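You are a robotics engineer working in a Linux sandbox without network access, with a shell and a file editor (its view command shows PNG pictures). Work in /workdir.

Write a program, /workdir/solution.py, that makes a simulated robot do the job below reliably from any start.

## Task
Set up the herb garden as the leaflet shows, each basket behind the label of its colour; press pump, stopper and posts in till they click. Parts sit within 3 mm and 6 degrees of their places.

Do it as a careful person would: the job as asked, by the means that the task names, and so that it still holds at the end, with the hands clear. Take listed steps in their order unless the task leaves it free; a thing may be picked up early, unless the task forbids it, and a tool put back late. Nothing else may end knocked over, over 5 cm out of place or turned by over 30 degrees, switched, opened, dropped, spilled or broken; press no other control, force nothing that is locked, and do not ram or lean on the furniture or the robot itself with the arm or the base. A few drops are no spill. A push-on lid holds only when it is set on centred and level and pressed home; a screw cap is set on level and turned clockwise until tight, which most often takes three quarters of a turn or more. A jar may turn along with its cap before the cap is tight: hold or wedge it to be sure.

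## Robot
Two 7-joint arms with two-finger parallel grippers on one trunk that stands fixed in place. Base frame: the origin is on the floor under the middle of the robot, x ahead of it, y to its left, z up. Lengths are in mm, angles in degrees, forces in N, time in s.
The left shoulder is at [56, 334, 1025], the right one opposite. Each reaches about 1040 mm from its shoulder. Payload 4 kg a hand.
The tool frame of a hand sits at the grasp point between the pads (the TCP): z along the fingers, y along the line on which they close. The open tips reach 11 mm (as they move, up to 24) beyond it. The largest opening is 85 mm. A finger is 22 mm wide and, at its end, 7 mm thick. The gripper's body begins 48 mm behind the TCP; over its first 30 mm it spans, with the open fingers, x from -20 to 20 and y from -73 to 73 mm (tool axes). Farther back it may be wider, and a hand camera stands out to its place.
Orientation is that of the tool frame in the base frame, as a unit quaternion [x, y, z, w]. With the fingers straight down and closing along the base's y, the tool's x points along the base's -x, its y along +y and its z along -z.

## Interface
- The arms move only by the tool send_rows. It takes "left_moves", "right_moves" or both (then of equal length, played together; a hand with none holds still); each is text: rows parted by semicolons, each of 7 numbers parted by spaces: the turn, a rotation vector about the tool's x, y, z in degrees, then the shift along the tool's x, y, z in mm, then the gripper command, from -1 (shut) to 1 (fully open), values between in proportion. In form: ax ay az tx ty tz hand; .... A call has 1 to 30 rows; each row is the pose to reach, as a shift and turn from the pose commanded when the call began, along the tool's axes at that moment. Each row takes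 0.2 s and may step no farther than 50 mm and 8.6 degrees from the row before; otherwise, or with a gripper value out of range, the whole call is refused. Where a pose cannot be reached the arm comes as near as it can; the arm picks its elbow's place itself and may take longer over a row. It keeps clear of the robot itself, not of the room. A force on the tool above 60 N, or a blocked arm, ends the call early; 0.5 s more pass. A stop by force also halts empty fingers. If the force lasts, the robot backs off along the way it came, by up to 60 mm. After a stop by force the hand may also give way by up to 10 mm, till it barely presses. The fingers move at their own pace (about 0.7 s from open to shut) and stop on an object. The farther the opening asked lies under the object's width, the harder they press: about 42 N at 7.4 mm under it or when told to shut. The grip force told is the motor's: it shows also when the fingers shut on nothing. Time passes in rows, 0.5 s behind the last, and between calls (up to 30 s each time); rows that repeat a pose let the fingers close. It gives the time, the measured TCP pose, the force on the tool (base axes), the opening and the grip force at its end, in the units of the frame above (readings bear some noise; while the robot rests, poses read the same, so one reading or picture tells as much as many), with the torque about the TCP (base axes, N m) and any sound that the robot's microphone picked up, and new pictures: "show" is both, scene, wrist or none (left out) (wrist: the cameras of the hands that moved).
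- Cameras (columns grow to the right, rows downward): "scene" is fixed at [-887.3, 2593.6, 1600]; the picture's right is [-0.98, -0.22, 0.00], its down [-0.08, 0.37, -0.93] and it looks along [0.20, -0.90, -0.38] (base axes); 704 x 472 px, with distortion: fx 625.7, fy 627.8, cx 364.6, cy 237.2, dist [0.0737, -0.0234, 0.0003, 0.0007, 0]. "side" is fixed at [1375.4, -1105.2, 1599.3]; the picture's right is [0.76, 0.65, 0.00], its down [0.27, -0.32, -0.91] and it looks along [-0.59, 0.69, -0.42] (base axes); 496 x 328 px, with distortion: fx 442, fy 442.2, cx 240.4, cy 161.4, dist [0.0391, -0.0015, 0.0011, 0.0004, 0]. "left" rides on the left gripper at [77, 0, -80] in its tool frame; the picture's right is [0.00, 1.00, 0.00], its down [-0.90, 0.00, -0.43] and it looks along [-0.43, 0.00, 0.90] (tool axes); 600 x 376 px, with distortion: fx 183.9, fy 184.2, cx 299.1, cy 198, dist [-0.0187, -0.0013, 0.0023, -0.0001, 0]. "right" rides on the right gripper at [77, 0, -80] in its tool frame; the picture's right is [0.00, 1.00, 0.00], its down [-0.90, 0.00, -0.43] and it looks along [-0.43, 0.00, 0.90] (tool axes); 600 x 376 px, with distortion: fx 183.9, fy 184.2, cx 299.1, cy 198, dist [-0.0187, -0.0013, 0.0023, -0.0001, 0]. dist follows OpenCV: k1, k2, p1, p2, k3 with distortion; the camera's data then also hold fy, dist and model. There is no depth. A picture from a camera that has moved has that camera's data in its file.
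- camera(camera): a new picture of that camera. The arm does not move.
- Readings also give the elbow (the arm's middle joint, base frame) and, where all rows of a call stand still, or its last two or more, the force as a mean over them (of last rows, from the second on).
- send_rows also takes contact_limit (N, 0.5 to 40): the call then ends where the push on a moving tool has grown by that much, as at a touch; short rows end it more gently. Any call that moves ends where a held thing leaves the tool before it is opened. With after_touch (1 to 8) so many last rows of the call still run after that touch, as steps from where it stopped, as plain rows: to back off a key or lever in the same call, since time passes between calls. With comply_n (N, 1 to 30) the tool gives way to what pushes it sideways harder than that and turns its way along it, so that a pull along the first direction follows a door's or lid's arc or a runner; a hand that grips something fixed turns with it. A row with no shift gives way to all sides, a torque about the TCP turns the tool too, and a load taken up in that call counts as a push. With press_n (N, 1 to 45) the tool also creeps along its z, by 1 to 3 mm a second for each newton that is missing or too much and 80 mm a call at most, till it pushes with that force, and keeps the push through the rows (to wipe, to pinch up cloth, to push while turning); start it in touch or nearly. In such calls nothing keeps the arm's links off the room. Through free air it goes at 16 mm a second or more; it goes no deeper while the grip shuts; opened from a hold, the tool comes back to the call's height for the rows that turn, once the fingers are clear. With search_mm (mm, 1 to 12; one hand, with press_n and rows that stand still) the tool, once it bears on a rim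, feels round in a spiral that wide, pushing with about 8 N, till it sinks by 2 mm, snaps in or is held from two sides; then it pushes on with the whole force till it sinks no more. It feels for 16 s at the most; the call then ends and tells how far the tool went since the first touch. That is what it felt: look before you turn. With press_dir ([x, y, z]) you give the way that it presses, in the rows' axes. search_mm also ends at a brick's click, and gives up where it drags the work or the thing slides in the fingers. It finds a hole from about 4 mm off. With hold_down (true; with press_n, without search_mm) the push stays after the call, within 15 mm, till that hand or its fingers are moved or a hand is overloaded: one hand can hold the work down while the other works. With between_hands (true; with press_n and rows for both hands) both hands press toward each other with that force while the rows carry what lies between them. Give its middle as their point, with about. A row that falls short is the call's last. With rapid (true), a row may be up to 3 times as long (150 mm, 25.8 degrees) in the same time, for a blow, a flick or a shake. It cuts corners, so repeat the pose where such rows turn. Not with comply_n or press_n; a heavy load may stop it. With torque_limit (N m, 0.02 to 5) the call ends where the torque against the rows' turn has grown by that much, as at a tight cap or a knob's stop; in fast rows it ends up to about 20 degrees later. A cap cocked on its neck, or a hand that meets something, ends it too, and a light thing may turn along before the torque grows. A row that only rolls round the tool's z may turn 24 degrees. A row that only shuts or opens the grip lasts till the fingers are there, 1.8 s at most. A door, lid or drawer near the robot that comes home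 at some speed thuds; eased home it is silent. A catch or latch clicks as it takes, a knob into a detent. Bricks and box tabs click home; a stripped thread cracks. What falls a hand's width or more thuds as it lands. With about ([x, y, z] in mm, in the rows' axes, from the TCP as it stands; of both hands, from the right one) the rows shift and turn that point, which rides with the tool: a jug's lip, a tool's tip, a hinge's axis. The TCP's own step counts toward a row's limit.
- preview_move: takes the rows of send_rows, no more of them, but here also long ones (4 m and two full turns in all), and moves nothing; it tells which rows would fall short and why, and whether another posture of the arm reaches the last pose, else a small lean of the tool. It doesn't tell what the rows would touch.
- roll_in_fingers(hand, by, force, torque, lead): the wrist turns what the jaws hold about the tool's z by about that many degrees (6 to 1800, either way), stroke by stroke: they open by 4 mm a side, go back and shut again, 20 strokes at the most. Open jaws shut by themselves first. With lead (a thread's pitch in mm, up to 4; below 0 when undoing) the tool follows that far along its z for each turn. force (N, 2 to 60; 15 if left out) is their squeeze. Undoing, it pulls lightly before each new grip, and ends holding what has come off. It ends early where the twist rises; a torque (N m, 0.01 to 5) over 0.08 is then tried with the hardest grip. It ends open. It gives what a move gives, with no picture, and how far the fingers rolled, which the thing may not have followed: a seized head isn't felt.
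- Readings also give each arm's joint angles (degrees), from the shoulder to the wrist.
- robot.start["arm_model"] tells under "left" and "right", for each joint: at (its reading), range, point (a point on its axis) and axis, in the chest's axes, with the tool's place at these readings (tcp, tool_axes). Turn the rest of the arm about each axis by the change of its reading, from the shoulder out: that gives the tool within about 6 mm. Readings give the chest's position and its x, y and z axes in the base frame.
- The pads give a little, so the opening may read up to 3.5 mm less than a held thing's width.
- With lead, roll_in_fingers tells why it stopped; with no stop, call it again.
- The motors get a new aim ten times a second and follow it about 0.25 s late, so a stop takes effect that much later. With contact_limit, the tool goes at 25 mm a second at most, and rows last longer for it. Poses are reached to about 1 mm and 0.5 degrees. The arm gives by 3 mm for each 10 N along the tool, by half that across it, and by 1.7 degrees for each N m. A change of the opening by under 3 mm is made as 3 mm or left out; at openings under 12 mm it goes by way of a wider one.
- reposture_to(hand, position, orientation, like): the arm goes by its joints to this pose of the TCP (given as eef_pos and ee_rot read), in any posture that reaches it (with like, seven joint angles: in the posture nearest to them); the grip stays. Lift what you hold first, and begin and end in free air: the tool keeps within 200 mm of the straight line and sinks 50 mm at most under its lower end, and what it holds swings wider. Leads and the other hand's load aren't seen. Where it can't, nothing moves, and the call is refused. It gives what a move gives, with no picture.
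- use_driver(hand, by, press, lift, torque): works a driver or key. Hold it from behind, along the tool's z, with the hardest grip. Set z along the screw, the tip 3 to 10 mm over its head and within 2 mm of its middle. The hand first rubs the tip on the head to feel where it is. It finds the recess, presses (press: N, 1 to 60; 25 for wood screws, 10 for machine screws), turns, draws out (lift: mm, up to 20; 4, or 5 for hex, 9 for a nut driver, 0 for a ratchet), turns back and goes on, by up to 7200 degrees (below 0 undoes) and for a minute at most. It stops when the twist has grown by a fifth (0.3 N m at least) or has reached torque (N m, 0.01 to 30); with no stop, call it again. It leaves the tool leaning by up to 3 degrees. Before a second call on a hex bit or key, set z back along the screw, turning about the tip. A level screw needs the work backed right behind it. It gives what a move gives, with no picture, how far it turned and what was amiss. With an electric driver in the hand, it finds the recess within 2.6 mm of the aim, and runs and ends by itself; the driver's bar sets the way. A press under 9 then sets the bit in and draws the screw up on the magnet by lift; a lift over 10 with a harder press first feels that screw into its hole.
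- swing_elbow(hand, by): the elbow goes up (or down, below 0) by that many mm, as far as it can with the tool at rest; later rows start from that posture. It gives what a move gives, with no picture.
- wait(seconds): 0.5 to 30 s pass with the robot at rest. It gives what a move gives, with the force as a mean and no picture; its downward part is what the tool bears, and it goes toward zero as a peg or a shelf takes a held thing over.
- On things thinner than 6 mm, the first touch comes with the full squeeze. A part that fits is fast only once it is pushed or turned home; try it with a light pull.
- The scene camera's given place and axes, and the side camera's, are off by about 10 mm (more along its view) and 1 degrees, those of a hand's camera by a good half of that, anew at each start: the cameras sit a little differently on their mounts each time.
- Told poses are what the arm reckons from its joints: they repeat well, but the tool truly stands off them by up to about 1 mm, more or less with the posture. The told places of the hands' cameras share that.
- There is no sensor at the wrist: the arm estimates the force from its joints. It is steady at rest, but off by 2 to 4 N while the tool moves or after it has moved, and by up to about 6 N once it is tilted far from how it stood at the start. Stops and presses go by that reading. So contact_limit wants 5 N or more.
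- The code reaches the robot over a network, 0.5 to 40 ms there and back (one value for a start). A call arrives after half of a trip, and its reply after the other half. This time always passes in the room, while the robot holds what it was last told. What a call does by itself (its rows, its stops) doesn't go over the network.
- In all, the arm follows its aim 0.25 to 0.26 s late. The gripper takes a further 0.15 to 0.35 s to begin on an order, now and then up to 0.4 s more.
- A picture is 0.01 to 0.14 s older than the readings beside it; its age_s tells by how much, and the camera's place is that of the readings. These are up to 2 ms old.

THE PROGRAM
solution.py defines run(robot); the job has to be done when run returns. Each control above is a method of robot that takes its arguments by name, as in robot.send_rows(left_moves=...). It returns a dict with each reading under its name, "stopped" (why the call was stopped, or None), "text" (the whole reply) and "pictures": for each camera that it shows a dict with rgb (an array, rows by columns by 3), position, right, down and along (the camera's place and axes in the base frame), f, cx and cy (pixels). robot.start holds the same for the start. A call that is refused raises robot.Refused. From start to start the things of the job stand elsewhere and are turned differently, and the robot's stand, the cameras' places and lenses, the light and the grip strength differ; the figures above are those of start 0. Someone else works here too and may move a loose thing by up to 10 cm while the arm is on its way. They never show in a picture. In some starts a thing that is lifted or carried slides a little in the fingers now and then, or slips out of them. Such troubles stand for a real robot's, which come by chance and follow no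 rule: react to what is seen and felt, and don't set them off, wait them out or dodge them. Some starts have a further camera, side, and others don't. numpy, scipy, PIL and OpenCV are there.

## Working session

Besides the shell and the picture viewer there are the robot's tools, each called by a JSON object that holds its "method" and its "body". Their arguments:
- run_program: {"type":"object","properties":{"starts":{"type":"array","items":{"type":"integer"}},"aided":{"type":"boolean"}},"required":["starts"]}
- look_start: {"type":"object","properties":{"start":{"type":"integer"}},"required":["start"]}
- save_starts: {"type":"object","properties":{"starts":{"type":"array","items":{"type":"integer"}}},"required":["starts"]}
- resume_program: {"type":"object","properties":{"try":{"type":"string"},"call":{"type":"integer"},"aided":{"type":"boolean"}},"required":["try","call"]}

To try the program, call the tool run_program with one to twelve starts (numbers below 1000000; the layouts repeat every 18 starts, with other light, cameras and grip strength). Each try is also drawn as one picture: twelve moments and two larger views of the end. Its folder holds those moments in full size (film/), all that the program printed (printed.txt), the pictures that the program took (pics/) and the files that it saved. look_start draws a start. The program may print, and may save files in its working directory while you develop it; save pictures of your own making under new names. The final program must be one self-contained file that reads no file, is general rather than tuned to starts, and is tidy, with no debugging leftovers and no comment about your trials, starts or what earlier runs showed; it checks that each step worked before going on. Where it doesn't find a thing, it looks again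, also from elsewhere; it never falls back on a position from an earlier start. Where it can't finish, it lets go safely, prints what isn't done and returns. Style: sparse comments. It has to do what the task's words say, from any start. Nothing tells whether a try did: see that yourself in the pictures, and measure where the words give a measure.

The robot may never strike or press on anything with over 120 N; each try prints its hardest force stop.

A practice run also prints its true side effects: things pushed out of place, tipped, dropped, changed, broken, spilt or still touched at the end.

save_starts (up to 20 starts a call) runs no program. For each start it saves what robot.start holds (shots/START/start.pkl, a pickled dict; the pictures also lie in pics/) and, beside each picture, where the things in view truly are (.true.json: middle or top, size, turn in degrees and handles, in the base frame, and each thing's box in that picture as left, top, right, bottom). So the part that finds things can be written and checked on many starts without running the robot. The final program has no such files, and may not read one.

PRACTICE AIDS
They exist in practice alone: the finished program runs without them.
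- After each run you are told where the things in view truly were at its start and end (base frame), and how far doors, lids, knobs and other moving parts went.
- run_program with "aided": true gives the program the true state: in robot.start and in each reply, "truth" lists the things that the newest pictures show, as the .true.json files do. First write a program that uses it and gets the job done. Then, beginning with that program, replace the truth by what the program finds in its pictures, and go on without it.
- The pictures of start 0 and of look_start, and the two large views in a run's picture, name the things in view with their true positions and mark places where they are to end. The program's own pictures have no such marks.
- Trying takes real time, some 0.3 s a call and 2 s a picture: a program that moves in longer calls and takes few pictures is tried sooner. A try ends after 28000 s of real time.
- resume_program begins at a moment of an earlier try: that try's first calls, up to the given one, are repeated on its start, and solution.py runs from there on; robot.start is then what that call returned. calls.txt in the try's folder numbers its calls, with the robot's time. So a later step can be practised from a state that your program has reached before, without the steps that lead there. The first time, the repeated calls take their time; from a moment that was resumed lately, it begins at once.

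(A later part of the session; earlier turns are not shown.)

```bash
cd /workdir/dev && cat src/80_job.py
```

```text
# ---------------------------------------------------------------- the job

# The left camera's places for looking over the table, with the tool's yaw and tilt; mirrored for the right one.
SURVEY = [((520, 450, 1060), 0, 32), ((520, 270, 1060), 0, 32), ((520, 90, 1060), 0, 32), ((540, -60, 1060), 0, 32),
          ((700, 30, 1060), 30, 30), ((640, 200, 1060), -20, 5), ((720, 330, 1060), -50, 25), ((600, 420, 1040), -70, 45)]
# Further places, on the other hand's side, for when that hand's camera is washed out.
FAR_SURVEY = [((560, -170, 1060), -45, 35), ((480, -290, 1060), -55, 45), ((640, -190, 1020), -45, 50)]
BOARD_FROM_TANK = pose(-84 * X)
# Soft parts are gripped only till the fingers feel this force.
SOFT = {"plug": 1.0, "dome": 2.5}
# Heights over its seat from which a part is looked at, and at which it begins to enter.
HOVER = {"pump": 72, "deck": 28, "stopper": 25, "basket": 50, "plug": 50, "dome": 28, "post": 32, "bar": 32}
ENTRY = {"pump": 5, "deck": 7, "stopper": 6, "basket": 36, "plug": 36, "dome": 10, "post": 18, "bar": 17}
# Shifts by which a part that stands on a rim is tried again, in three rounds with a new look before each.
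NUDGES = [[(0, 0), (-1.2, 0), (1.2, 0), (0, 1.2), (0, -1.2)], [(0, 0), (-1.2, 1.2), (1.2, -1.2), (1.2, 1.2), (-1.2, -1.2)],
          [(0, 0), (-2.3, 0), (2.3, 0), (0, 2.3), (0, -2.3)]]
# How far the arm's spring is bent, step by step, to press a part in; and the harder presses that may follow.
PRESS = (8, 12, *range(15, 34, 2))
HARD_PRESSES = [(*range(8, 33, 4), last) for last in (42, 54)]
# These parts would slide in the grip, so the finger tips press them: at this opening, on a ledge of this height.
LEDGES = {"pump": (13, 26), "stopper": (19, 9)}
FOUND, ATTEMPTS = 0.33, 14

Step = collections.namedtuple("Step", "kind colour base seat")


class Job:
    def __init__(self, robot):
        self.robot = robot
        self.arms = {hand: Arm(robot, hand) for hand in HANDS}
        self.tank, self.board, self.deck = Part("tank"), Part("board"), Part("deck")
        self.baskets = [Part("basket", colour) for colour in BASKET_COLOURS]
        self.parts = [self.tank, self.board, self.deck, Part("bar"), *self.baskets, Part("pump"), Part("stopper")]
        self.parts += [Part(kind) for kind in 3 * ["plug"] + 3 * ["dome"] + 2 * ["post"]]
        self.held = self.grasp = None
        self.surveys, self.shunned, self.cleared, self.labels = 0, [], [], BASKET_COLOURS

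    def others(self, *but):
        return [part for part in self.parts if part.T is not None and part is not self.held and part not in but]

    def steps(self):
        """The steps that are still to be done, in their order."""
        tank, deck = self.tank, self.deck
        steps = [Step("pump", None, tank, pose((*CRADLE, 6))), Step("deck", None, tank, pose(58 * Z)),
                 Step("stopper", None, deck, pose((*FILLER_SEAT, 5)))]
        steps += [Step("basket", colour, deck, pose((*at, -25))) for colour, at in zip(self.labels, BASKET_SEATS)]
        steps += [Step(kind, None, basket, pose(z * Z)) for kind, z in (("plug", 4), ("dome", 39)) for basket in self.baskets]
        steps += [Step("post", None, tank, pose((*at, 47))) for at in POST_SEATS] + [Step("bar", None, tank, pose(168 * Z))]
        return [step for step in steps if not any(
            part.placed and part.kind == step.kind and part.base is step.base and norm(part.on_base[:3, 3] - step.seat[:3, 3]) < 8
            for part in self.parts)]

    def read_labels(self, views):
        """Notes the colours of the deck's labels, from left to right."""
        votes = np.zeros((3, 3))
        for view, (i, (_, y)) in itertools.product(views, enumerate(BASKET_SEATS)):
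            P = to_world(self.deck.T, vec(*itertools.product((-47, -44, -41), y + np.arange(-18, 19, 3), [11])))
            pixels = view.project(P[view.sees(P, self.others(self.deck))])
            votes[i] += [sample(view.likeness(colour), pixels).sum() for colour in BASKET_COLOURS]
        order = max(itertools.permutations(range(3)), key=lambda order: votes[range(3), order].sum())
        self.labels = [BASKET_COLOURS[k] for k in order]

    # ---- moving

    def points(self, arm):
        """The hand and what it holds, as points in the tool's frame."""
        points = [hand_points(round(opening)) for opening in (arm.opening, max(arm.aim, arm.opening))]
        if self.held:
            points[1] = np.pad(to_local(self.grasp, self.held.shape.skin), ((0, 0), (0, 1)))
        return np.vstack(points)

    def stops(self, arm, start, end):
        stops = way(arm.name, start, end, self.points(arm), self.others())
        if stops is None:
            raise OutOfReach("there is no clear way")
        return stops[1:]

    def travel(self, arm, end, then=()):
        """Goes to end in a posture that also reaches the poses that are to follow."""
        for elbow in (35, 0, -40, 70, None):
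            stops = self.stops(arm, arm.command, end)
            if arm.able([*stops, *then]):
                return arm.follow(stops, 30 if self.held else 42)
            if elbow is not None:
                aloft = vec(540, np.clip(arm.pose[1, 3], *sorted(arm.side * vec(150, 400))), 1080)
                arm.follow(self.stops(arm, arm.command, pose(aloft, arm.command[:3, :3])))
                with contextlib.suppress(self.robot.Refused):
                    arm.unwind(pose(aloft, end[:3, :3]), elbow)
        raise OutOfReach(f"the {arm.name} arm cannot get there")

    def park(self, *arms):
        for arm in arms:
            if norm(arm.pose[:3, 3] - arm.rest[:3, 3]) > 20:
                self.travel(arm, arm.rest)

    def use(self, hand):
        self.park(*(arm for arm in self.arms.values() if arm.name != hand))
        return self.arms[hand]

    # ---- looking

    def look(self, arm, tools):
        views, arm.aim = [], FULL_OPENING
        for T in tools:
            with contextlib.suppress(OutOfReach):
                self.travel(arm, T)
                views.append(arm.view())
        if not views:
            raise OutOfReach("the camera cannot get there")
        return views

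    def seeing(self, hand):
        """That arm or, if its camera is of no use, the other."""
        return self.use(min(HANDS, key=lambda name: (self.arms[name].blind, name != hand)))

    def look_at(self, hand, part):
        arm = self.seeing(hand)
        tools = vantages(arm.name, part, self.others(part), 2)
        return self.look(arm, sorted(tools, key=lambda T: norm(T[:3, 3] - arm.pose[:3, 3])))

    def settle(self, part, T):
        """Notes a part's pose, and that of all that sits on it."""
        part.T = T
        if part is self.tank and self.board.T is None:
            self.board.T = shifted(T, (TABLE_Z - T[2, 3]) * Z) @ BOARD_FROM_TANK
        for child in self.parts:
            if child.placed and child.base is part:
                self.settle(child, T @ child.on_base)
        self.tank.riders = [child for child in self.parts if child.placed and child.base is self.tank]

    def seat(self, part, base, T):
        part.placed, part.base, part.on_base = True, base, inverse(base.T) @ T
        self.settle(part, T)

    def sockets(self, part):
        """The poses in which a holder or a free seat would keep the part."""
        poses = [step.base.T @ step.seat for step in self.steps() if step.kind == part.kind and step.base.T is not None]
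        return poses + [self.board.T @ pose((*at, 12)) for at in HOLDERS if part.kind == "post" and self.board.T is not None]

    def sweep(self, arm, places):
        """Pictures from these places, which lie somewhat elsewhere each time."""
        shift = vec(30, 35, 0) * (0, 1, -1)[self.surveys % 3] + 15 * Z * bool(self.surveys)
        turns = [(eye, orientation(yaw * arm.side, tilt)) for eye, yaw, tilt in places]
        return self.look(arm, [pose((eye + shift) * (1, arm.side, 1) - R @ CAMERA_MOUNT[:3, 3], R) for eye, R in turns])

    def survey(self):
        """Looks over the whole table and finds what is not where it was."""
        views = []
        if not self.surveys:
            for arm in self.arms.values():
                arm.face_away()
                arm.follow([arm.rest])
                arm.unwind(arm.rest, 35)
        for arm in self.arms.values():
            own = [] if arm.blind else self.sweep(self.use(arm.name), SURVEY)
            if own and not self.surveys:
                arm.calibrate(own)
            views += own * (not arm.blind)
        for arm in self.arms.values():
            if arm.blind:
                views += self.sweep(self.seeing(arm.name), FAR_SURVEY)
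        self.surveys += 1
        self.take_stock(views)

    def still_there(self, part, views):
        if part.T is None or part.placed and part.kind == "pump":
            return part.T is not None
        fit = refine(part, views, self.others(part), freedom((3, 3, 3), (3, 3, 3)))
        if fit.count > 150 and fit.score < (0.6 * FOUND if part.placed else 1.1 * FOUND):
            return False
        if not part.placed:
            self.settle(part, levelled(fit, views, self.others(part)).T)
            part.views = views
        return True

    def search(self, part, volume, known):
        fit = find(part, volume, known, min(2 + self.surveys, 6), self.sockets(part) + [part.T] * (part.T is not None))
        if not fit or fit.score < FOUND or merit(fit, known) < 1.8:
            part.T = part.T if part.placed else None
        elif not part.placed or misplacement(part, fit.T) > 5:
            part.placed, part.views = False, volume.views
            self.settle(part, fit.T)

    def take_stock(self, views):
        volume = functools.cache(lambda: Volume(views, *WORK_SPACE))
        if not self.still_there(self.tank, views):
            self.search(self.tank, volume(), [])
        if self.tank.T is None:
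            raise Setback("the tank is not to be seen")
        lost = [part for part in self.parts if part not in (self.tank, self.board) and not self.still_there(part, views)]
        for i, part in enumerate(lost):
            self.search(part, volume(), self.others(*lost[i:]))

    def inspect(self, hand, part):
        """Fits a loose part to two close pictures."""
        views, others = self.look_at(hand, part), self.others(part)
        fit = refine(part, views, others, freedom((4, 4, 3), (6, 6, 6)), (5, 2.5, 1.3, 0.7))
        if part.kind in ("plug", "dome", "pump"):
            older = sorted(part.views, key=lambda view: norm(view.eye - part.centre))[:4] * int(norm(fit.centre - part.centre) < 4)
            guesses = [fit.T] + [T for T in self.sockets(part) if norm(part.at(T).centre - fit.centre) < 30]
            best = find(part, Volume(views + older, fit.centre - 50, fit.centre + 50), others, 1, guesses)
            fit = refine(best, views, others, freedom((3, 3, 3), (0.5, 0.5, 3)), (1.3, 0.7))
        if fit.score < FOUND:
            raise Setback(f"the {part.name} is not where it was")
        part.T, part.views = levelled(fit, views, others).T, views

    def refit(self, base, views, hiding=()):
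        """Fits the tank, and what lies between it and this base, to close pictures."""
        if base is not self.tank:
            self.refit(base.base, views, hiding)
        doubt = freedom((3, 3, 1.5), Z) if base is self.tank else freedom((1, 1, 0.5), 0.5 * Z)
        searches = [(1, 0.7), (2, 1, 0.7), (4, 2, 1, 0.7)][:3 if base is self.tank else 1]
        fits = [refine(base, views, [*self.others(base), *hiding], doubt, widths) for widths in searches]
        fit = max(fits, key=lambda fit: fit.score - 0.02 * max(norm(fit.centre - base.centre) - 3, 0))
        if fit.score > 0.25 and fit.count > 40:
            self.settle(base, fit.T)
        elif fit.count > 60 and base is self.tank:
            raise Setback("the tank is not where it was")

    def in_hand(self, view):
        """The held part as the picture shows it: where it was gripped or, if that fits far better, slid down."""
        part = self.held.at(view.tool @ inverse(self.grasp))
        y = view.tool[:3, 1]
        across = unit(np.cross(y, part.centre - view.eye))
        axes = np.column_stack([across, y, np.cross(across, y)])
        firm = refine(part, [view], [], freedom((0.7, 0.3, 0.1), (0.3, 0.6, 0.3), axes), (1.3, 0.7))
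        slid = max((refine(part.at(shifted(part.T, -drop * Z)), [view], [], freedom((1.5, 0.3, 1), (0.5, 3, 0.5), axes), (2, 1.3, 0.7))
                    for drop in (2, 5, 8)), key=lambda fit: fit.score)
        if slid.score > max(firm.score + 0.14, 0.52) and part.kind != "stopper":
            return slid
        return firm if firm.score > 0.25 else part

    # ---- handling

    def pick(self, arm, part, leg):
        grasp, others = inverse(part.T) @ leg.pick, self.others(part)
        openings = np.round(leg.width) + vec(LEAST_PLAY, 14, 20)
        rooms = [gaps(leg.pick[None], hand_points(opening), others, np.inf).min() for opening in openings]
        arm.aim = max(opening for opening, room in zip(openings, rooms) if room >= min(rooms[0] - 0.3, 3))
        target = self.stance(arm, part, leg.target, grasp, leg.width)
        above = shifted(leg.pick, 45 * Z)
        self.travel(arm, above, [leg.pick, above, shifted(target, 35 * Z), target])
        fit = refine(part, [arm.view()], others, freedom((1, 1, 0.3), (0.3, 0.3, 1)))
        if fit.count > 15 and fit.score < 0.17:
            raise Setback(f"the {part.name} has gone")
        tool = (fit.T if fit.score > FOUND else part.T) @ grasp
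        arm.reach(shifted(tool, 35 * Z))
        if arm.feel_down(tool) > 3:
            raise Setback(f"the fingers met something on their way to the {part.name}")
        if part.kind in SOFT:
            arm.pinch(leg.width, SOFT[part.kind])
        else:
            arm.grip(leg.width - (4.5 if part.kind == "basket" else 10))
        if arm.empty or abs(arm.opening - leg.width) > 4.5:
            raise Setback(f"the fingers missed the {part.name}")
        self.held, self.grasp, part.views = part, grasp @ pose(to_local(tool, arm.pose[:3, 3]) * (1, 0, 1)), []

    def stance(self, arm, part, T, grasp, width):
        """The best tool pose for having the part at T in this grasp."""
        costs, tools = stances(part.kind, T, grasp[None], vec(width), self.others(part), [arm.name], slack=2.5)
        if np.isinf(costs[0, 0]):
            raise Setback(f"the {part.name} cannot be set down as it is held")
        return tools[0, 0]

    def aim_over(self, arm, leg, step):
        """Brings the held part over its place and returns the tool pose that sets it there."""
        part, lift = self.held, (HOVER[self.held.kind] if leg.last else 25) * Z

        def tool():
            T = step.base.T @ shifted(step.seat, DROP.get(part.kind, 0) * Z) if leg.last else leg.target
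            return self.stance(arm, part, T, self.grasp, leg.width)

        T = tool()
        self.travel(arm, shifted(T, lift), [T])
        for _ in range(3):
            view = arm.view()
            seen = self.in_hand(view)
            if arm.empty and (part.kind not in SOFT or seen.score < FOUND and not arm.blind):
                raise Slipped("it has left the fingers")
            self.grasp = inverse(seen.T) @ view.tool
            if leg.last and part.kind != "bar":
                self.refit(step.base, [view], [seen])
            before, T = T, self.nearest(tool(), T)
            if norm(T[:3, 3] - before[:3, 3]) < 3.5 and angle(T[:3, 2], before[:3, 2]) < 3:
                break
            arm.reach(shifted(T, lift))
        return T

    def nearest(self, T, to):
        """Of the tool poses that put the held part where T does, the one most like another."""
        spins = np.arange(-180, 180, 1.0 if self.held.kind in ROUND else 360 / len(symmetries(self.held.kind)))
        tools = [T @ inverse(self.grasp) @ pose(R=turn(spin * Z)) @ self.grasp for spin in [0, *spins[len(spins) == 1:]]]
        return max(tools, key=lambda tool: np.trace(tool[:3, :3].T @ to[:3, :3]))

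    def lower(self, arm, T, entry, nudges):
        """Lowers the held part to T; where it stands on a rim, tries a little to each side. True once it is in."""
        beyond = 1.5 if self.held.kind in SOFT else 4
        short = 4 if self.held.kind == "bar" else 0.6 * entry
        for nudge in nudges:
            aim = shifted(T, (*nudge, 0))
            arm.reach(shifted(aim, (entry + 8) * Z))
            if arm.feel_down(shifted(aim, -beyond * Z)) - beyond < short or arm.clicked:
                return True
            arm.ease()
        return False

    def release(self, arm):
        with contextlib.suppress(Slipped):
            arm.ease()
        part, self.held = self.held, None
        part.T = arm.pose @ inverse(self.grasp)
        arm.grip(arm.opening + LEAST_PLAY + 1)
        arm.follow([shifted(arm.command, 45 * Z)], 15)

    def set_down(self, arm, leg):
        self.lower(arm, self.aim_over(arm, leg, None), 8, [(0, 0)])
        self.release(arm)

    def put(self, arm, leg, step):
        part, arm.clicked = self.held, False
        try:
            for nudges in NUDGES:
                T = self.aim_over(arm, leg, step)
                if self.lower(arm, T, ENTRY[part.kind], nudges):
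                    for depths in [PRESS] * (part.kind in CLICKING) + HARD_PRESSES * (part.kind == "post"):
                        arm.press(depths)
                    return self.release(arm)
                arm.follow([shifted(T, (ENTRY[part.kind] + 10) * Z)], 10)
            raise Setback(f"the {part.name} does not go in")
        finally:
            if arm.clicked and part.kind in CLICKING:
                self.seat(part, step.base, step.base.T @ step.seat)

    def press_home(self, hand, part, step):
        """Presses a part that stands loose in its seat with the finger tips, till it clicks."""
        width, height = LEDGES[part.kind]
        turns = [orientation(yaw, tilt) for yaw in range(-45, 46, 15) for tilt in (15, 22, 30, 40)]
        G = np.array([pose(height * Z - R @ (-9.5, 0, tip_reach(width)), R) for R in turns])
        costs, tools = stances(part.kind, part.T, G, np.full(len(G), width), self.others(part), slack=1)
        costs += [[4 * (name != hand)] for name in HANDS]
        if np.isinf(costs.min()):
            return
        best = np.unravel_index(costs.argmin(), costs.shape)
        arm, T = self.use(HANDS[best[0]]), tools[best]
        arm.aim, arm.clicked = width, False
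        try:
            self.travel(arm, shifted(T, 45 * Z), [T])
            for depths in HARD_PRESSES:
                arm.reach(shifted(T, 25 * Z))
                if arm.feel_down(shifted(T, -4 * Z)) > 8 or arm.press(depths):
                    break
            arm.ease()
            arm.follow([shifted(T, 45 * Z)], 15)
        finally:
            if arm.clicked:
                self.seat(part, step.base, step.base.T @ step.seat)

    def confirm(self, hand, part, step):
        """Looks whether the part sits in its place, and notes where it is. One that has yet to click is pressed."""
        part.T = step.base.T @ step.seat
        views = self.look_at(hand, part)
        self.refit(step.base, views)
        goal = step.base.T @ step.seat
        fit = refine(part.at(goal), views, self.others(part), freedom((2, 2, 1.5), (2.5, 2.5, 2.5)))
        off = fit.centre - part.at(goal).centre
        there = fit.score > (0.6 if part.kind == "dome" else 0.28) and misplacement(fit, goal) < 5
        if there and part.kind in LEDGES:
            part.T = fit.T
            self.press_home(hand, part, step)
        elif there and norm(off) < 2.7 and part.kind not in CLICKING:
            spin = rotvec_of(fit.T[:3, :3] @ goal[:3, :3].T)[2] * (part.kind not in ROUND)
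            self.seat(part, step.base, moved(part.at(goal), vec(*off[:2], 0, 0, 0, spin)))
            if part is self.deck:
                self.read_labels(views)
        elif fit.score > FOUND:
            part.T = fit.T
        else:
            raise Setback(f"the {part.name} is not in its place")

    def plan(self, part, goal, direct=False, hand=None):
        handicaps = [8 * self.arms[name].blind + 4 * (hand not in (name, None)) for name in HANDS]
        return route(part, goal, self.others(part), self.shunned, direct, handicaps)

    def take(self, part, goal, hand):
        """Looks closely at a part and picks it up; returns the arm and the leg that it is to make."""
        self.inspect(hand, part)
        leg = self.plan(part, goal, hand=hand)
        if not leg:
            raise Setback(f"the {part.name} cannot be taken")
        arm = self.use(leg.hand)
        self.shunned.append((leg.hand, leg.pick))
        self.pick(arm, part, leg)
        self.shunned.clear()
        return arm, leg

    def make_room(self, parts, goal):
        """Moves away the nearest loose thing to these parts or to their goal that has not been moved yet."""
        P = np.vstack([to_world(T, parts[0].shape.skin) for T in (goal, *(part.T for part in parts))])
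        loose = [other for other in self.others(self.tank, self.board, *parts, *self.cleared) if not other.placed]
        for other in sorted(loose, key=lambda other: other.distance(P).min()):
            leg = other.distance(P).min() < 70 and self.plan(other, None)
            if leg:
                self.cleared.append(other)
                return self.set_down(*self.take(other, None, leg.hand))
        self.cleared.clear()
        raise Setback(f"no {parts[0].name} can be reached")

    def advance(self, step):
        """Moves one part once for this step."""
        goal = step.base.T @ step.seat
        loose = [part for part in self.others() if (part.kind, part.colour) == step[:2] and not part.placed]
        if not loose:
            raise Setback(f"no {step.kind} is to be seen")
        for part in loose:
            if misplacement(part, goal) < 8 and part.kind != "post":
                self.confirm(HANDS[int(goal[1, 3] < 0)], part, step)
                if part.placed:
                    return
        for direct in (True, False):
            plans = [(leg, part) for part in loose if (leg := self.plan(part, goal, direct))]
            if plans:
                break
        else:
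            return self.make_room(loose, goal)
        leg, part = min(plans, key=lambda plan: plan[0].cost)
        if part.kind == "bar":
            # Once in the hand, the bar hides the posts and the tank.
            self.refit(self.tank, self.look_at(leg.hand, self.tank))
        arm, leg = self.take(part, goal, leg.hand)
        if not leg.last:
            return self.set_down(arm, leg)
        self.put(arm, leg, step)
        if not part.placed:
            self.confirm(arm.name, part, step)

    def set_aside(self, arm):
        """Sets the held part down on the board; failing that, on whatever is under it."""
        part, width = self.held, arm.opening
        part.T = arm.pose @ inverse(self.grasp)
        places = resting_places(part, self.others())
        costs = [stances(part.kind, T, self.grasp[None], vec(width), self.others(), [arm.name], slack=2.5)[0][0, 0] for T in places]
        with contextlib.suppress(Setback, self.robot.Refused):
            if np.isfinite(costs).any():
                return self.set_down(arm, Leg(0, arm.name, width, None, places[np.argmin(costs)], False))
        arm.feel_down(shifted(arm.command, -min(arm.command[2, 3] - BOARD_Z, 145) * Z))

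    def recover(self, slipped):
        """Lets go of what is held and lifts the hands clear."""
        for arm in self.arms.values():
            with contextlib.suppress(Setback, self.robot.Refused):
                arm.ease()
                if self.held and not (slipped or self.held.placed) and arm.aim < FULL_OPENING:
                    self.set_aside(arm)
            with contextlib.suppress(Setback, self.robot.Refused):
                if arm.aim < FULL_OPENING:
                    arm.grip(arm.opening + LEAST_PLAY)
                if arm.pose[2, 3] < 900:
                    arm.follow([shifted(arm.command, 60 * Z)], 15)
        if self.held and not self.held.placed:
            self.held.T = None
        self.held = None

    def work(self):
        """Does the steps in order, till a last look shows them all done or one has failed too often."""
        tries, known = collections.Counter(), False
        while max(tries.values(), default=0) < ATTEMPTS:
            steps = self.steps()
            tries[len(steps)] += 1
            try:
                if known and steps:
                    self.advance(steps[0])
                else:
                    self.survey()
                    known = self.surveys % 3 == 0 or all(part.T is not None for part in self.parts)
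                    if not self.steps():
                        break
            except (Setback, self.robot.Refused) as trouble:
                print(f"{steps[0].kind if steps else 'last look'}: {trouble}")
                self.recover(isinstance(trouble, Slipped))
                known = False


def run(robot):
    job = Job(robot)
    job.work()
    for arm in job.arms.values():
        with contextlib.suppress(Setback, robot.Refused):
            job.park(arm)
    left = [" ".join(filter(None, (step.colour, step.kind))) for step in job.steps()]
    print("Not done: " + ", ".join(left) if left else "The herb garden is set up.")
```

```bash
cd /workdir/dev && cat src/10_geometry.py src/20_parts.py src/30_hand.py
```

```text
"""Sets up the herb garden: pump, deck, stopper, baskets, plugs, domes, posts, light bar.

Units are mm, degrees and N. Poses are 4x4 matrices. A part's own frame has its origin
in the middle of its foot and, in the finished garden, the axes of the tank.
"""
import collections
import contextlib
import functools
import itertools
import re

import cv2
import numpy as np
from scipy import ndimage
from scipy.optimize import least_squares
from scipy.spatial.transform import Rotation

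X, Y, Z = np.eye(3)
HANDS = ("left", "right")


# ---------------------------------------------------------------- geometry

def vec(*values):
    return np.array(values, float)


def norm(v):
    return np.sqrt((v * v).sum(-1))


def unit(v):
    return v / np.maximum(norm(v), 1e-9)[..., None]


def turn(rotvec):
    return Rotation.from_rotvec(rotvec, degrees=True).as_matrix()


def rotvec_of(R):
    return Rotation.from_matrix(R).as_rotvec(degrees=True)


def angle(a, b):
    return np.degrees(np.arccos(np.clip((unit(a) * unit(b)).sum(-1), -1, 1)))


def swing(a, b):
    """The shortest rotation that takes direction a to direction b."""
    axis = np.cross(a, b)
    return turn((unit(axis) if norm(axis) > 1e-9 else Y) * angle(a, b))


def pose(p=(0, 0, 0), R=np.eye(3)):
    T = np.eye(4)
    T[:3, :3], T[:3, 3] = R, p
    return T


def inverse(T):
    return pose(-T[:3, 3] @ T[:3, :3], T[:3, :3].T)


def shifted(T, by):
    return pose(T[:3, 3] + by, T[:3, :3])


def to_world(T, P):
    return P @ T[:3, :3].T + T[:3, 3]


def to_local(T, P):
    return (P - T[:3, 3]) @ T[:3, :3]


def spread(a, b, step):
    n = max(int(round(abs(b - a) / step)), 1)
    return a + (b - a) * (np.arange(n) + 0.5) / n


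def slab(origin, way, low, high):
    way = np.where(np.abs(way) < 1e-9, 1e-9, way)
    a, b = (low - origin) / way, (high - origin) / way
    return np.minimum(a, b), np.maximum(a, b)


class Box:
    def __init__(self, half_x, half_y, z0, z1, at=(0, 0), colour=None):
        self.centre = vec(*at, (z0 + z1) / 2)
        self.half = vec(half_x, half_y, (z1 - z0) / 2)
        self.colour = colour

    def distance(self, P):
        q = np.abs(P - self.centre) - self.half
        return norm(np.maximum(q, 0)) + np.minimum(q.max(-1), 0)

    def span(self, eye, way, grow):
        """Where the rays eye + t * way enter and leave."""
        a, b = slab(eye - self.centre, way, -self.half - grow, self.half + grow)
        return a.max(-1), b.min(-1)

    def hull(self):
        return self.centre + self.half * vec(*itertools.product((-1, 1), repeat=3))

    def edges(self, eye, step):
        points, tangents = [], []
        for i, a, b in itertools.product(range(3), (-1, 1), (-1, 1)):
            if self.half[i] > 2.5:
                along = spread(1.5 - self.half[i], self.half[i] - 1.5, step)
                start = self.centre + np.roll([0, a, b], i) * self.half
                points.append(start + np.outer(along, np.eye(3)[i]))
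                tangents.append(np.tile(np.eye(3)[i], (len(along), 1)))
        return np.vstack(points), np.vstack(tangents)


class Cone:
    def __init__(self, r0, r1, z0, z1, at=(0, 0), colour=None):
        self.r0, self.r1, self.z0, self.z1 = r0, r1, z0, z1
        self.at = vec(*at, 0)
        self.slope = (r1 - r0) / (z1 - z0)
        self.colour = colour

    def radius(self, z):
        return self.r0 + self.slope * (z - self.z0)

    def distance(self, P):
        z = P[..., 2]
        r = np.hypot(P[..., 0] - self.at[0], P[..., 1] - self.at[1])
        a = r - self.radius(np.clip(z, self.z0, self.z1))
        b = np.maximum(self.z0 - z, z - self.z1)
        return np.hypot(np.maximum(a, 0), np.maximum(b, 0)) + np.minimum(np.maximum(a, b), 0)

    def span(self, eye, way, grow):
        o = eye - self.at
        t0, t1 = slab(o[..., 2], way[..., 2], self.z0 - grow, self.z1 + grow)
        r, dr = self.radius(o[..., 2]) + grow, self.slope * way[..., 2]
        a = way[..., 0] ** 2 + way[..., 1] ** 2 - dr ** 2
        a = np.where(np.abs(a) < 1e-9, 1e-9, a)
        b = way[..., 0] * o[..., 0] + way[..., 1] * o[..., 1] - r * dr
        root = b * b - a * (o[..., 0] ** 2 + o[..., 1] ** 2 - r * r)
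        width = np.sqrt(np.maximum(root, 0)) / np.abs(a)
        near, far = -b / a - width, -b / a + width
        enter = np.where(a > 0, near, np.where(dr > 0, far, -np.inf))
        leave = np.where(a > 0, far, np.where(dr > 0, np.inf, near))
        return np.maximum(t0, enter), np.minimum(t1, leave)

    def ring(self, z, turns):
        out = np.stack([np.cos(turns), np.sin(turns), 0 * turns], -1)
        return self.at + self.radius(z) * out + z * Z, np.cross(Z, out)

    def hull(self):
        turns = np.radians(np.arange(0, 360, 30))
        return np.vstack([self.ring(z, turns)[0] for z in (self.z0, self.z1)])

    def edges(self, eye, step):
        lines = [self.ring(z, spread(0, 2 * np.pi, min(step / self.radius(z), 0.5)))
                 for z in (self.z0, self.z1)]
        e = eye - self.at
        ratio = self.radius(e[2]) / max(np.hypot(e[0], e[1]), 1e-6)
        if abs(ratio) < 1:
            z = spread(self.z0, self.z1, step)
            for side in (-1, 1):
                t = np.arctan2(e[1], e[0]) + side * np.arccos(ratio)
                out = vec(np.cos(t), np.sin(t), 0)
                lines.append((self.at + np.outer(self.radius(z), out) + np.outer(z, Z),
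                              np.tile(unit(Z + self.slope * out), (len(z), 1))))
        return np.vstack([p for p, _ in lines]), np.vstack([t for _, t in lines])


class Shape:
    """Solids less holes. Marks only show in pictures; walls stand in for the solids in collisions."""

    def __init__(self, solids, holes=(), marks=(), walls=None, rounding=0):
        self.solids, self.holes, self.marks = list(solids), list(holes), list(marks)
        self.walls, self.rounding = walls or self.solids, rounding
        self.hull = np.vstack([s.hull() for s in self.solids])
        self.centre = (self.hull.min(0) + self.hull.max(0)) / 2
        self.size = np.ptp(self.hull, axis=0)
        self.radius = norm(self.hull - self.centre).max()

    def skin(self):
        """Points on the solids' edges and sides."""
        eyes = self.centre + 1000 * vec(X, Y)
        return np.vstack([self.hull] + [s.edges(eye, 7)[0] for s in self.solids for eye in eyes[:1 + isinstance(s, Cone)]])

    def distance(self, P):
        return np.min([s.distance(P) for s in self.walls], axis=0)

    def carved_distance(self, P):
        return np.max([np.min([s.distance(P) for s in self.solids], axis=0)] + [-h.distance(P) for h in self.holes], axis=0)

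    def hits(self, eye, way, grow=0.0):
        """For each ray eye + t * way, the t and the index of the first solid that it meets."""
        gaps = [h.span(eye, way, 0.05 + abs(grow)) for h in self.holes]
        first = []
        for solid in self.solids:
            t0, t1 = solid.span(eye, way, grow)
            for a, b in gaps + gaps[:1]:
                t0 = np.where((a <= t0) & (t0 < b), b, t0)
            first.append(np.where((t0 < t1) & (t1 > 0), t0, np.inf))
        return np.min(first, axis=0), np.argmin(first, axis=0)


# ---------------------------------------------------------------- the kit

TABLE_Z, BOARD_Z = 720.0, 732.0
POST_SEATS = [(0, 119), (0, -119)]
BASKET_SEATS = [(-14, 64), (-14, 0), (-14, -64)]
FILLER_SEAT = (30, -64)
CRADLE = (23.5, 0)
RINGS = [(15, -195), (15, -260), (15, -325)]
HOLDERS = [(15, -398), (90, -398)]
BASKET_COLOURS = ("green", "purple", "yellow")

RIBS = ([Box(1.5, 16, 6, 11, (CRADLE[0] + x, 0), "black") for x in (-15.3, 15.3)]
        + [Box(11, 1.5, 6, 11, (CRADLE[0], y), "black") for y in (-22.3, 22.3)])
SHAPES = {
    "tank": Shape(
        [Box(55, 136, 0, 65, colour="white")],
        [Box(47.6, 99.3, 6, 65)] + [Cone(5.6, 5.6, 46, 65, at) for at in POST_SEATS],
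        RIBS,
        [Box(3.7, 136, 0, 65, (x, 0)) for x in (-51.3, 51.3)]
        + [Box(55, 18.4, 0, 65, (0, y)) for y in (-117.7, 117.7)] + [Box(55, 136, 0, 6), Box(26, 30, 6, 11, CRADLE)]),
    "pump": Shape([Box(12.7, 20, 0, 26, colour="black"), Cone(3.8, 3.8, 26, 36, colour="blue")], rounding=3),
    "deck": Shape(
        [Box(53, 104, 7, 11, colour="grey"), Box(46.6, 98.3, 0, 7, colour="grey"),
         Box(5, 25, 11, 29, (30, 0), "grey")],
        [Box(43.6, 95.3, 0, 7), Cone(10.2, 10.2, 7, 11, FILLER_SEAT)]
        + [Cone(16.5, 16.5, 7, 11, at) for at in BASKET_SEATS],
        [Box(6, 21, 11, 11.1, (-44, y)) for _, y in BASKET_SEATS]),
    "stopper": Shape([Cone(9.5, 9.5, 0, 6, colour="blue"), Cone(14, 14, 6, 9, colour="blue"),
                      Cone(7, 7, 9, 22.5, colour="blue")]),
    "basket": Shape([Cone(12, 15.3, 0, 36), Cone(22.5, 22.5, 36, 39), Cone(18.4, 18.4, 39, 48.6)],
                    [Cone(10, 14.8, 4, 48.6)]),
    "plug": Shape([Cone(8.4, 12, 0, 46.6, colour="brown")], rounding=2.2),
    "dome": Shape([Cone(22.3, 22.3, 0, 21, colour="clear"), Cone(22.3, 19.5, 21, 26, colour="clear"),
                   Cone(19.5, 11, 26, 30, colour="clear")], [Cone(20, 20, 0, 20)]),
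    "post": Shape([Cone(4.7, 4.7, 0, 18, colour="black"), Cone(7.5, 7.5, 18, 121, colour="metal"),
                   Cone(4.2, 4.2, 121, 132, colour="gold"), Cone(4.2, 2, 132, 138, colour="gold")]),
    "bar": Shape([Box(22, 135, 0, 16, colour="white")], [Cone(5.3, 5.3, 0, 16, at) for at in POST_SEATS],
                 [Box(1, 90, 16, 16.1, (x, 0)) for x in (-8, 0, 8)]),
    "board": Shape([Box(140, 430, 0, 12)] + [Cone(13.5, 13.5, 12, 23, at) for at in RINGS]
                   + [Cone(13, 13, 12, 30, at) for at in HOLDERS],
                   [Cone(10, 10, 12, 23, at) for at in RINGS] + [Cone(6, 6, 12, 30, at) for at in HOLDERS]),
}
ROUND = ("stopper", "basket", "plug", "dome", "post")
CLICKING = ("pump", "stopper", "post")


class Part:
    def __init__(self, kind, colour=None, T=None, riders=()):
        self.kind, self.colour, self.T = kind, colour, T
        self.shape = SHAPES[kind]
        self.name = f"{colour} {kind}" if colour else kind
        self.placed, self.base, self.on_base, self.views, self.score = False, None, None, [], 0
        self.riders = list(riders)

    def at(self, T):
        return Part(self.kind, self.colour, T, self.riders)

    @property
    def centre(self):
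        return to_world(self.T, self.shape.centre)

    @property
    def colours(self):
        return [solid.colour or self.colour for solid in self.shape.solids]

    @property
    def key_colour(self):
        return "gold" if self.kind == "post" else self.colours[0]

    def distance(self, P):
        return self.shape.distance(to_local(self.T, P))

    def hides(self, eye, P, grow=1.5):
        eye = to_local(self.T, eye)
        return self.shape.hits(eye, to_local(self.T, P) - eye, grow)[0] < 1


def symmetries(kind):
    """The turns about its z that leave a part looking the same."""
    step = 15 if kind in ROUND else 180 if kind in ("pump", "bar") else 360
    return np.array([pose(R=turn(yaw * Z)) for yaw in range(0, 360, step)])


def misplacement(part, T):
    """How far the part's ends lie from where they would be at pose T."""
    P = np.outer((0, 1), part.shape.size * Z) if part.kind in ROUND else part.shape.hull
    return min(norm(to_world(part.T, P) - to_world(T @ S, P)).max() for S in symmetries(part.kind)[:2])


# ---------------------------------------------------------------- the hand

FULL_OPENING = 85.0
PAD_POINTS = 96
CAMERA_MOUNT = pose((77, 0, -80), Rotation.from_euler("xyz", (-25.5, 0, 90), degrees=True).as_matrix())


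def tip_reach(opening):
    """How far the finger tips stand beyond the TCP."""
    return np.sqrt(57.5 ** 2 - (opening / 2 - 5.7) ** 2) - 33.5


def finger_links(opening):
    """The links of both fingers as (frame in the tool's, box)."""
    g, tip = opening / 2, tip_reach(opening)
    lean = np.radians(-7 + 46 * (1 - opening / FULL_OPENING))
    knuckle = (30.6 + 31.7 * np.cos(lean), -83.8 + 31.7 * np.sin(lean))
    heel = (g + 26.5, tip - 48.5)
    bars = [((g + 3.75, tip - 37), (g + 3.75, tip), 11, 3.75),
            ((g + 10, tip - 45), (g + 8.5, tip - 5), 6.6, 3),
            ((g + 7.5, tip - 44.3), heel, 8, 6.5),
            (heel, knuckle, 11.5, 6.5),
            ((g + 7.5, tip - 41), (13.2, -78), 17, 6),
            ((10, -48.5), (10, -90), 12, 11)]
    links = []
    for side in (1, -1):
        for a, b, half_x, half_y in bars:
            a, b = vec(0, side * a[0], a[1]), vec(0, side * b[0], b[1])
            along = unit(b - a)
            links.append((pose(a, np.column_stack([X, np.cross(along, X), along])),
                          Box(half_x, half_y, 0, norm(b - a))))
    return links


@functools.cache
def hand_points(opening):
    """Points of the hand in the tool's frame, each with the room that it needs; the pads' points first."""
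    rows = []
    for i, (frame, box) in sorted(enumerate(finger_links(opening)), key=lambda link: link[0] % 6):
        (half_x, half_y, half_z), pad = box.half, i % 6 == 0
        along = np.linspace(0, 2 * half_z, int(half_z / (3 if pad else 5)) + 2)
        P = vec(*itertools.product((-half_x, 0, half_x), (-half_y, half_y), along))
        rows += [(*p, 0.7 if i % 6 < 2 else 3.5) for p in to_world(frame, P)]
    rows += [(0, 0, z, 43 if z > -190 else 54) for z in range(-124, -330, -17)]
    rows += [(32 * np.cos(a), 32 * np.sin(a), -93, 11) for a in np.radians(range(0, 360, 30))]
    rows += [(-45, y, z, 15) for y in (-7, 7) for z in (-91, -102, -112)]
    rows += [(x, y, z, 20) for x in (76, 91) for y in (-4, 4) for z in (-89, -103)] + [(55, 0, -112, 18)]
    rows += [(60, y, -162, 28) for y in (-27, 0, 27)]
    return vec(*rows)


def orientation(yaw, tilt):
    """Fingers down, then tilted toward the heading yaw, with the camera on that side."""
    return turn(yaw * Z) @ turn(-tilt * Y) @ np.diag((1.0, -1, -1))
```

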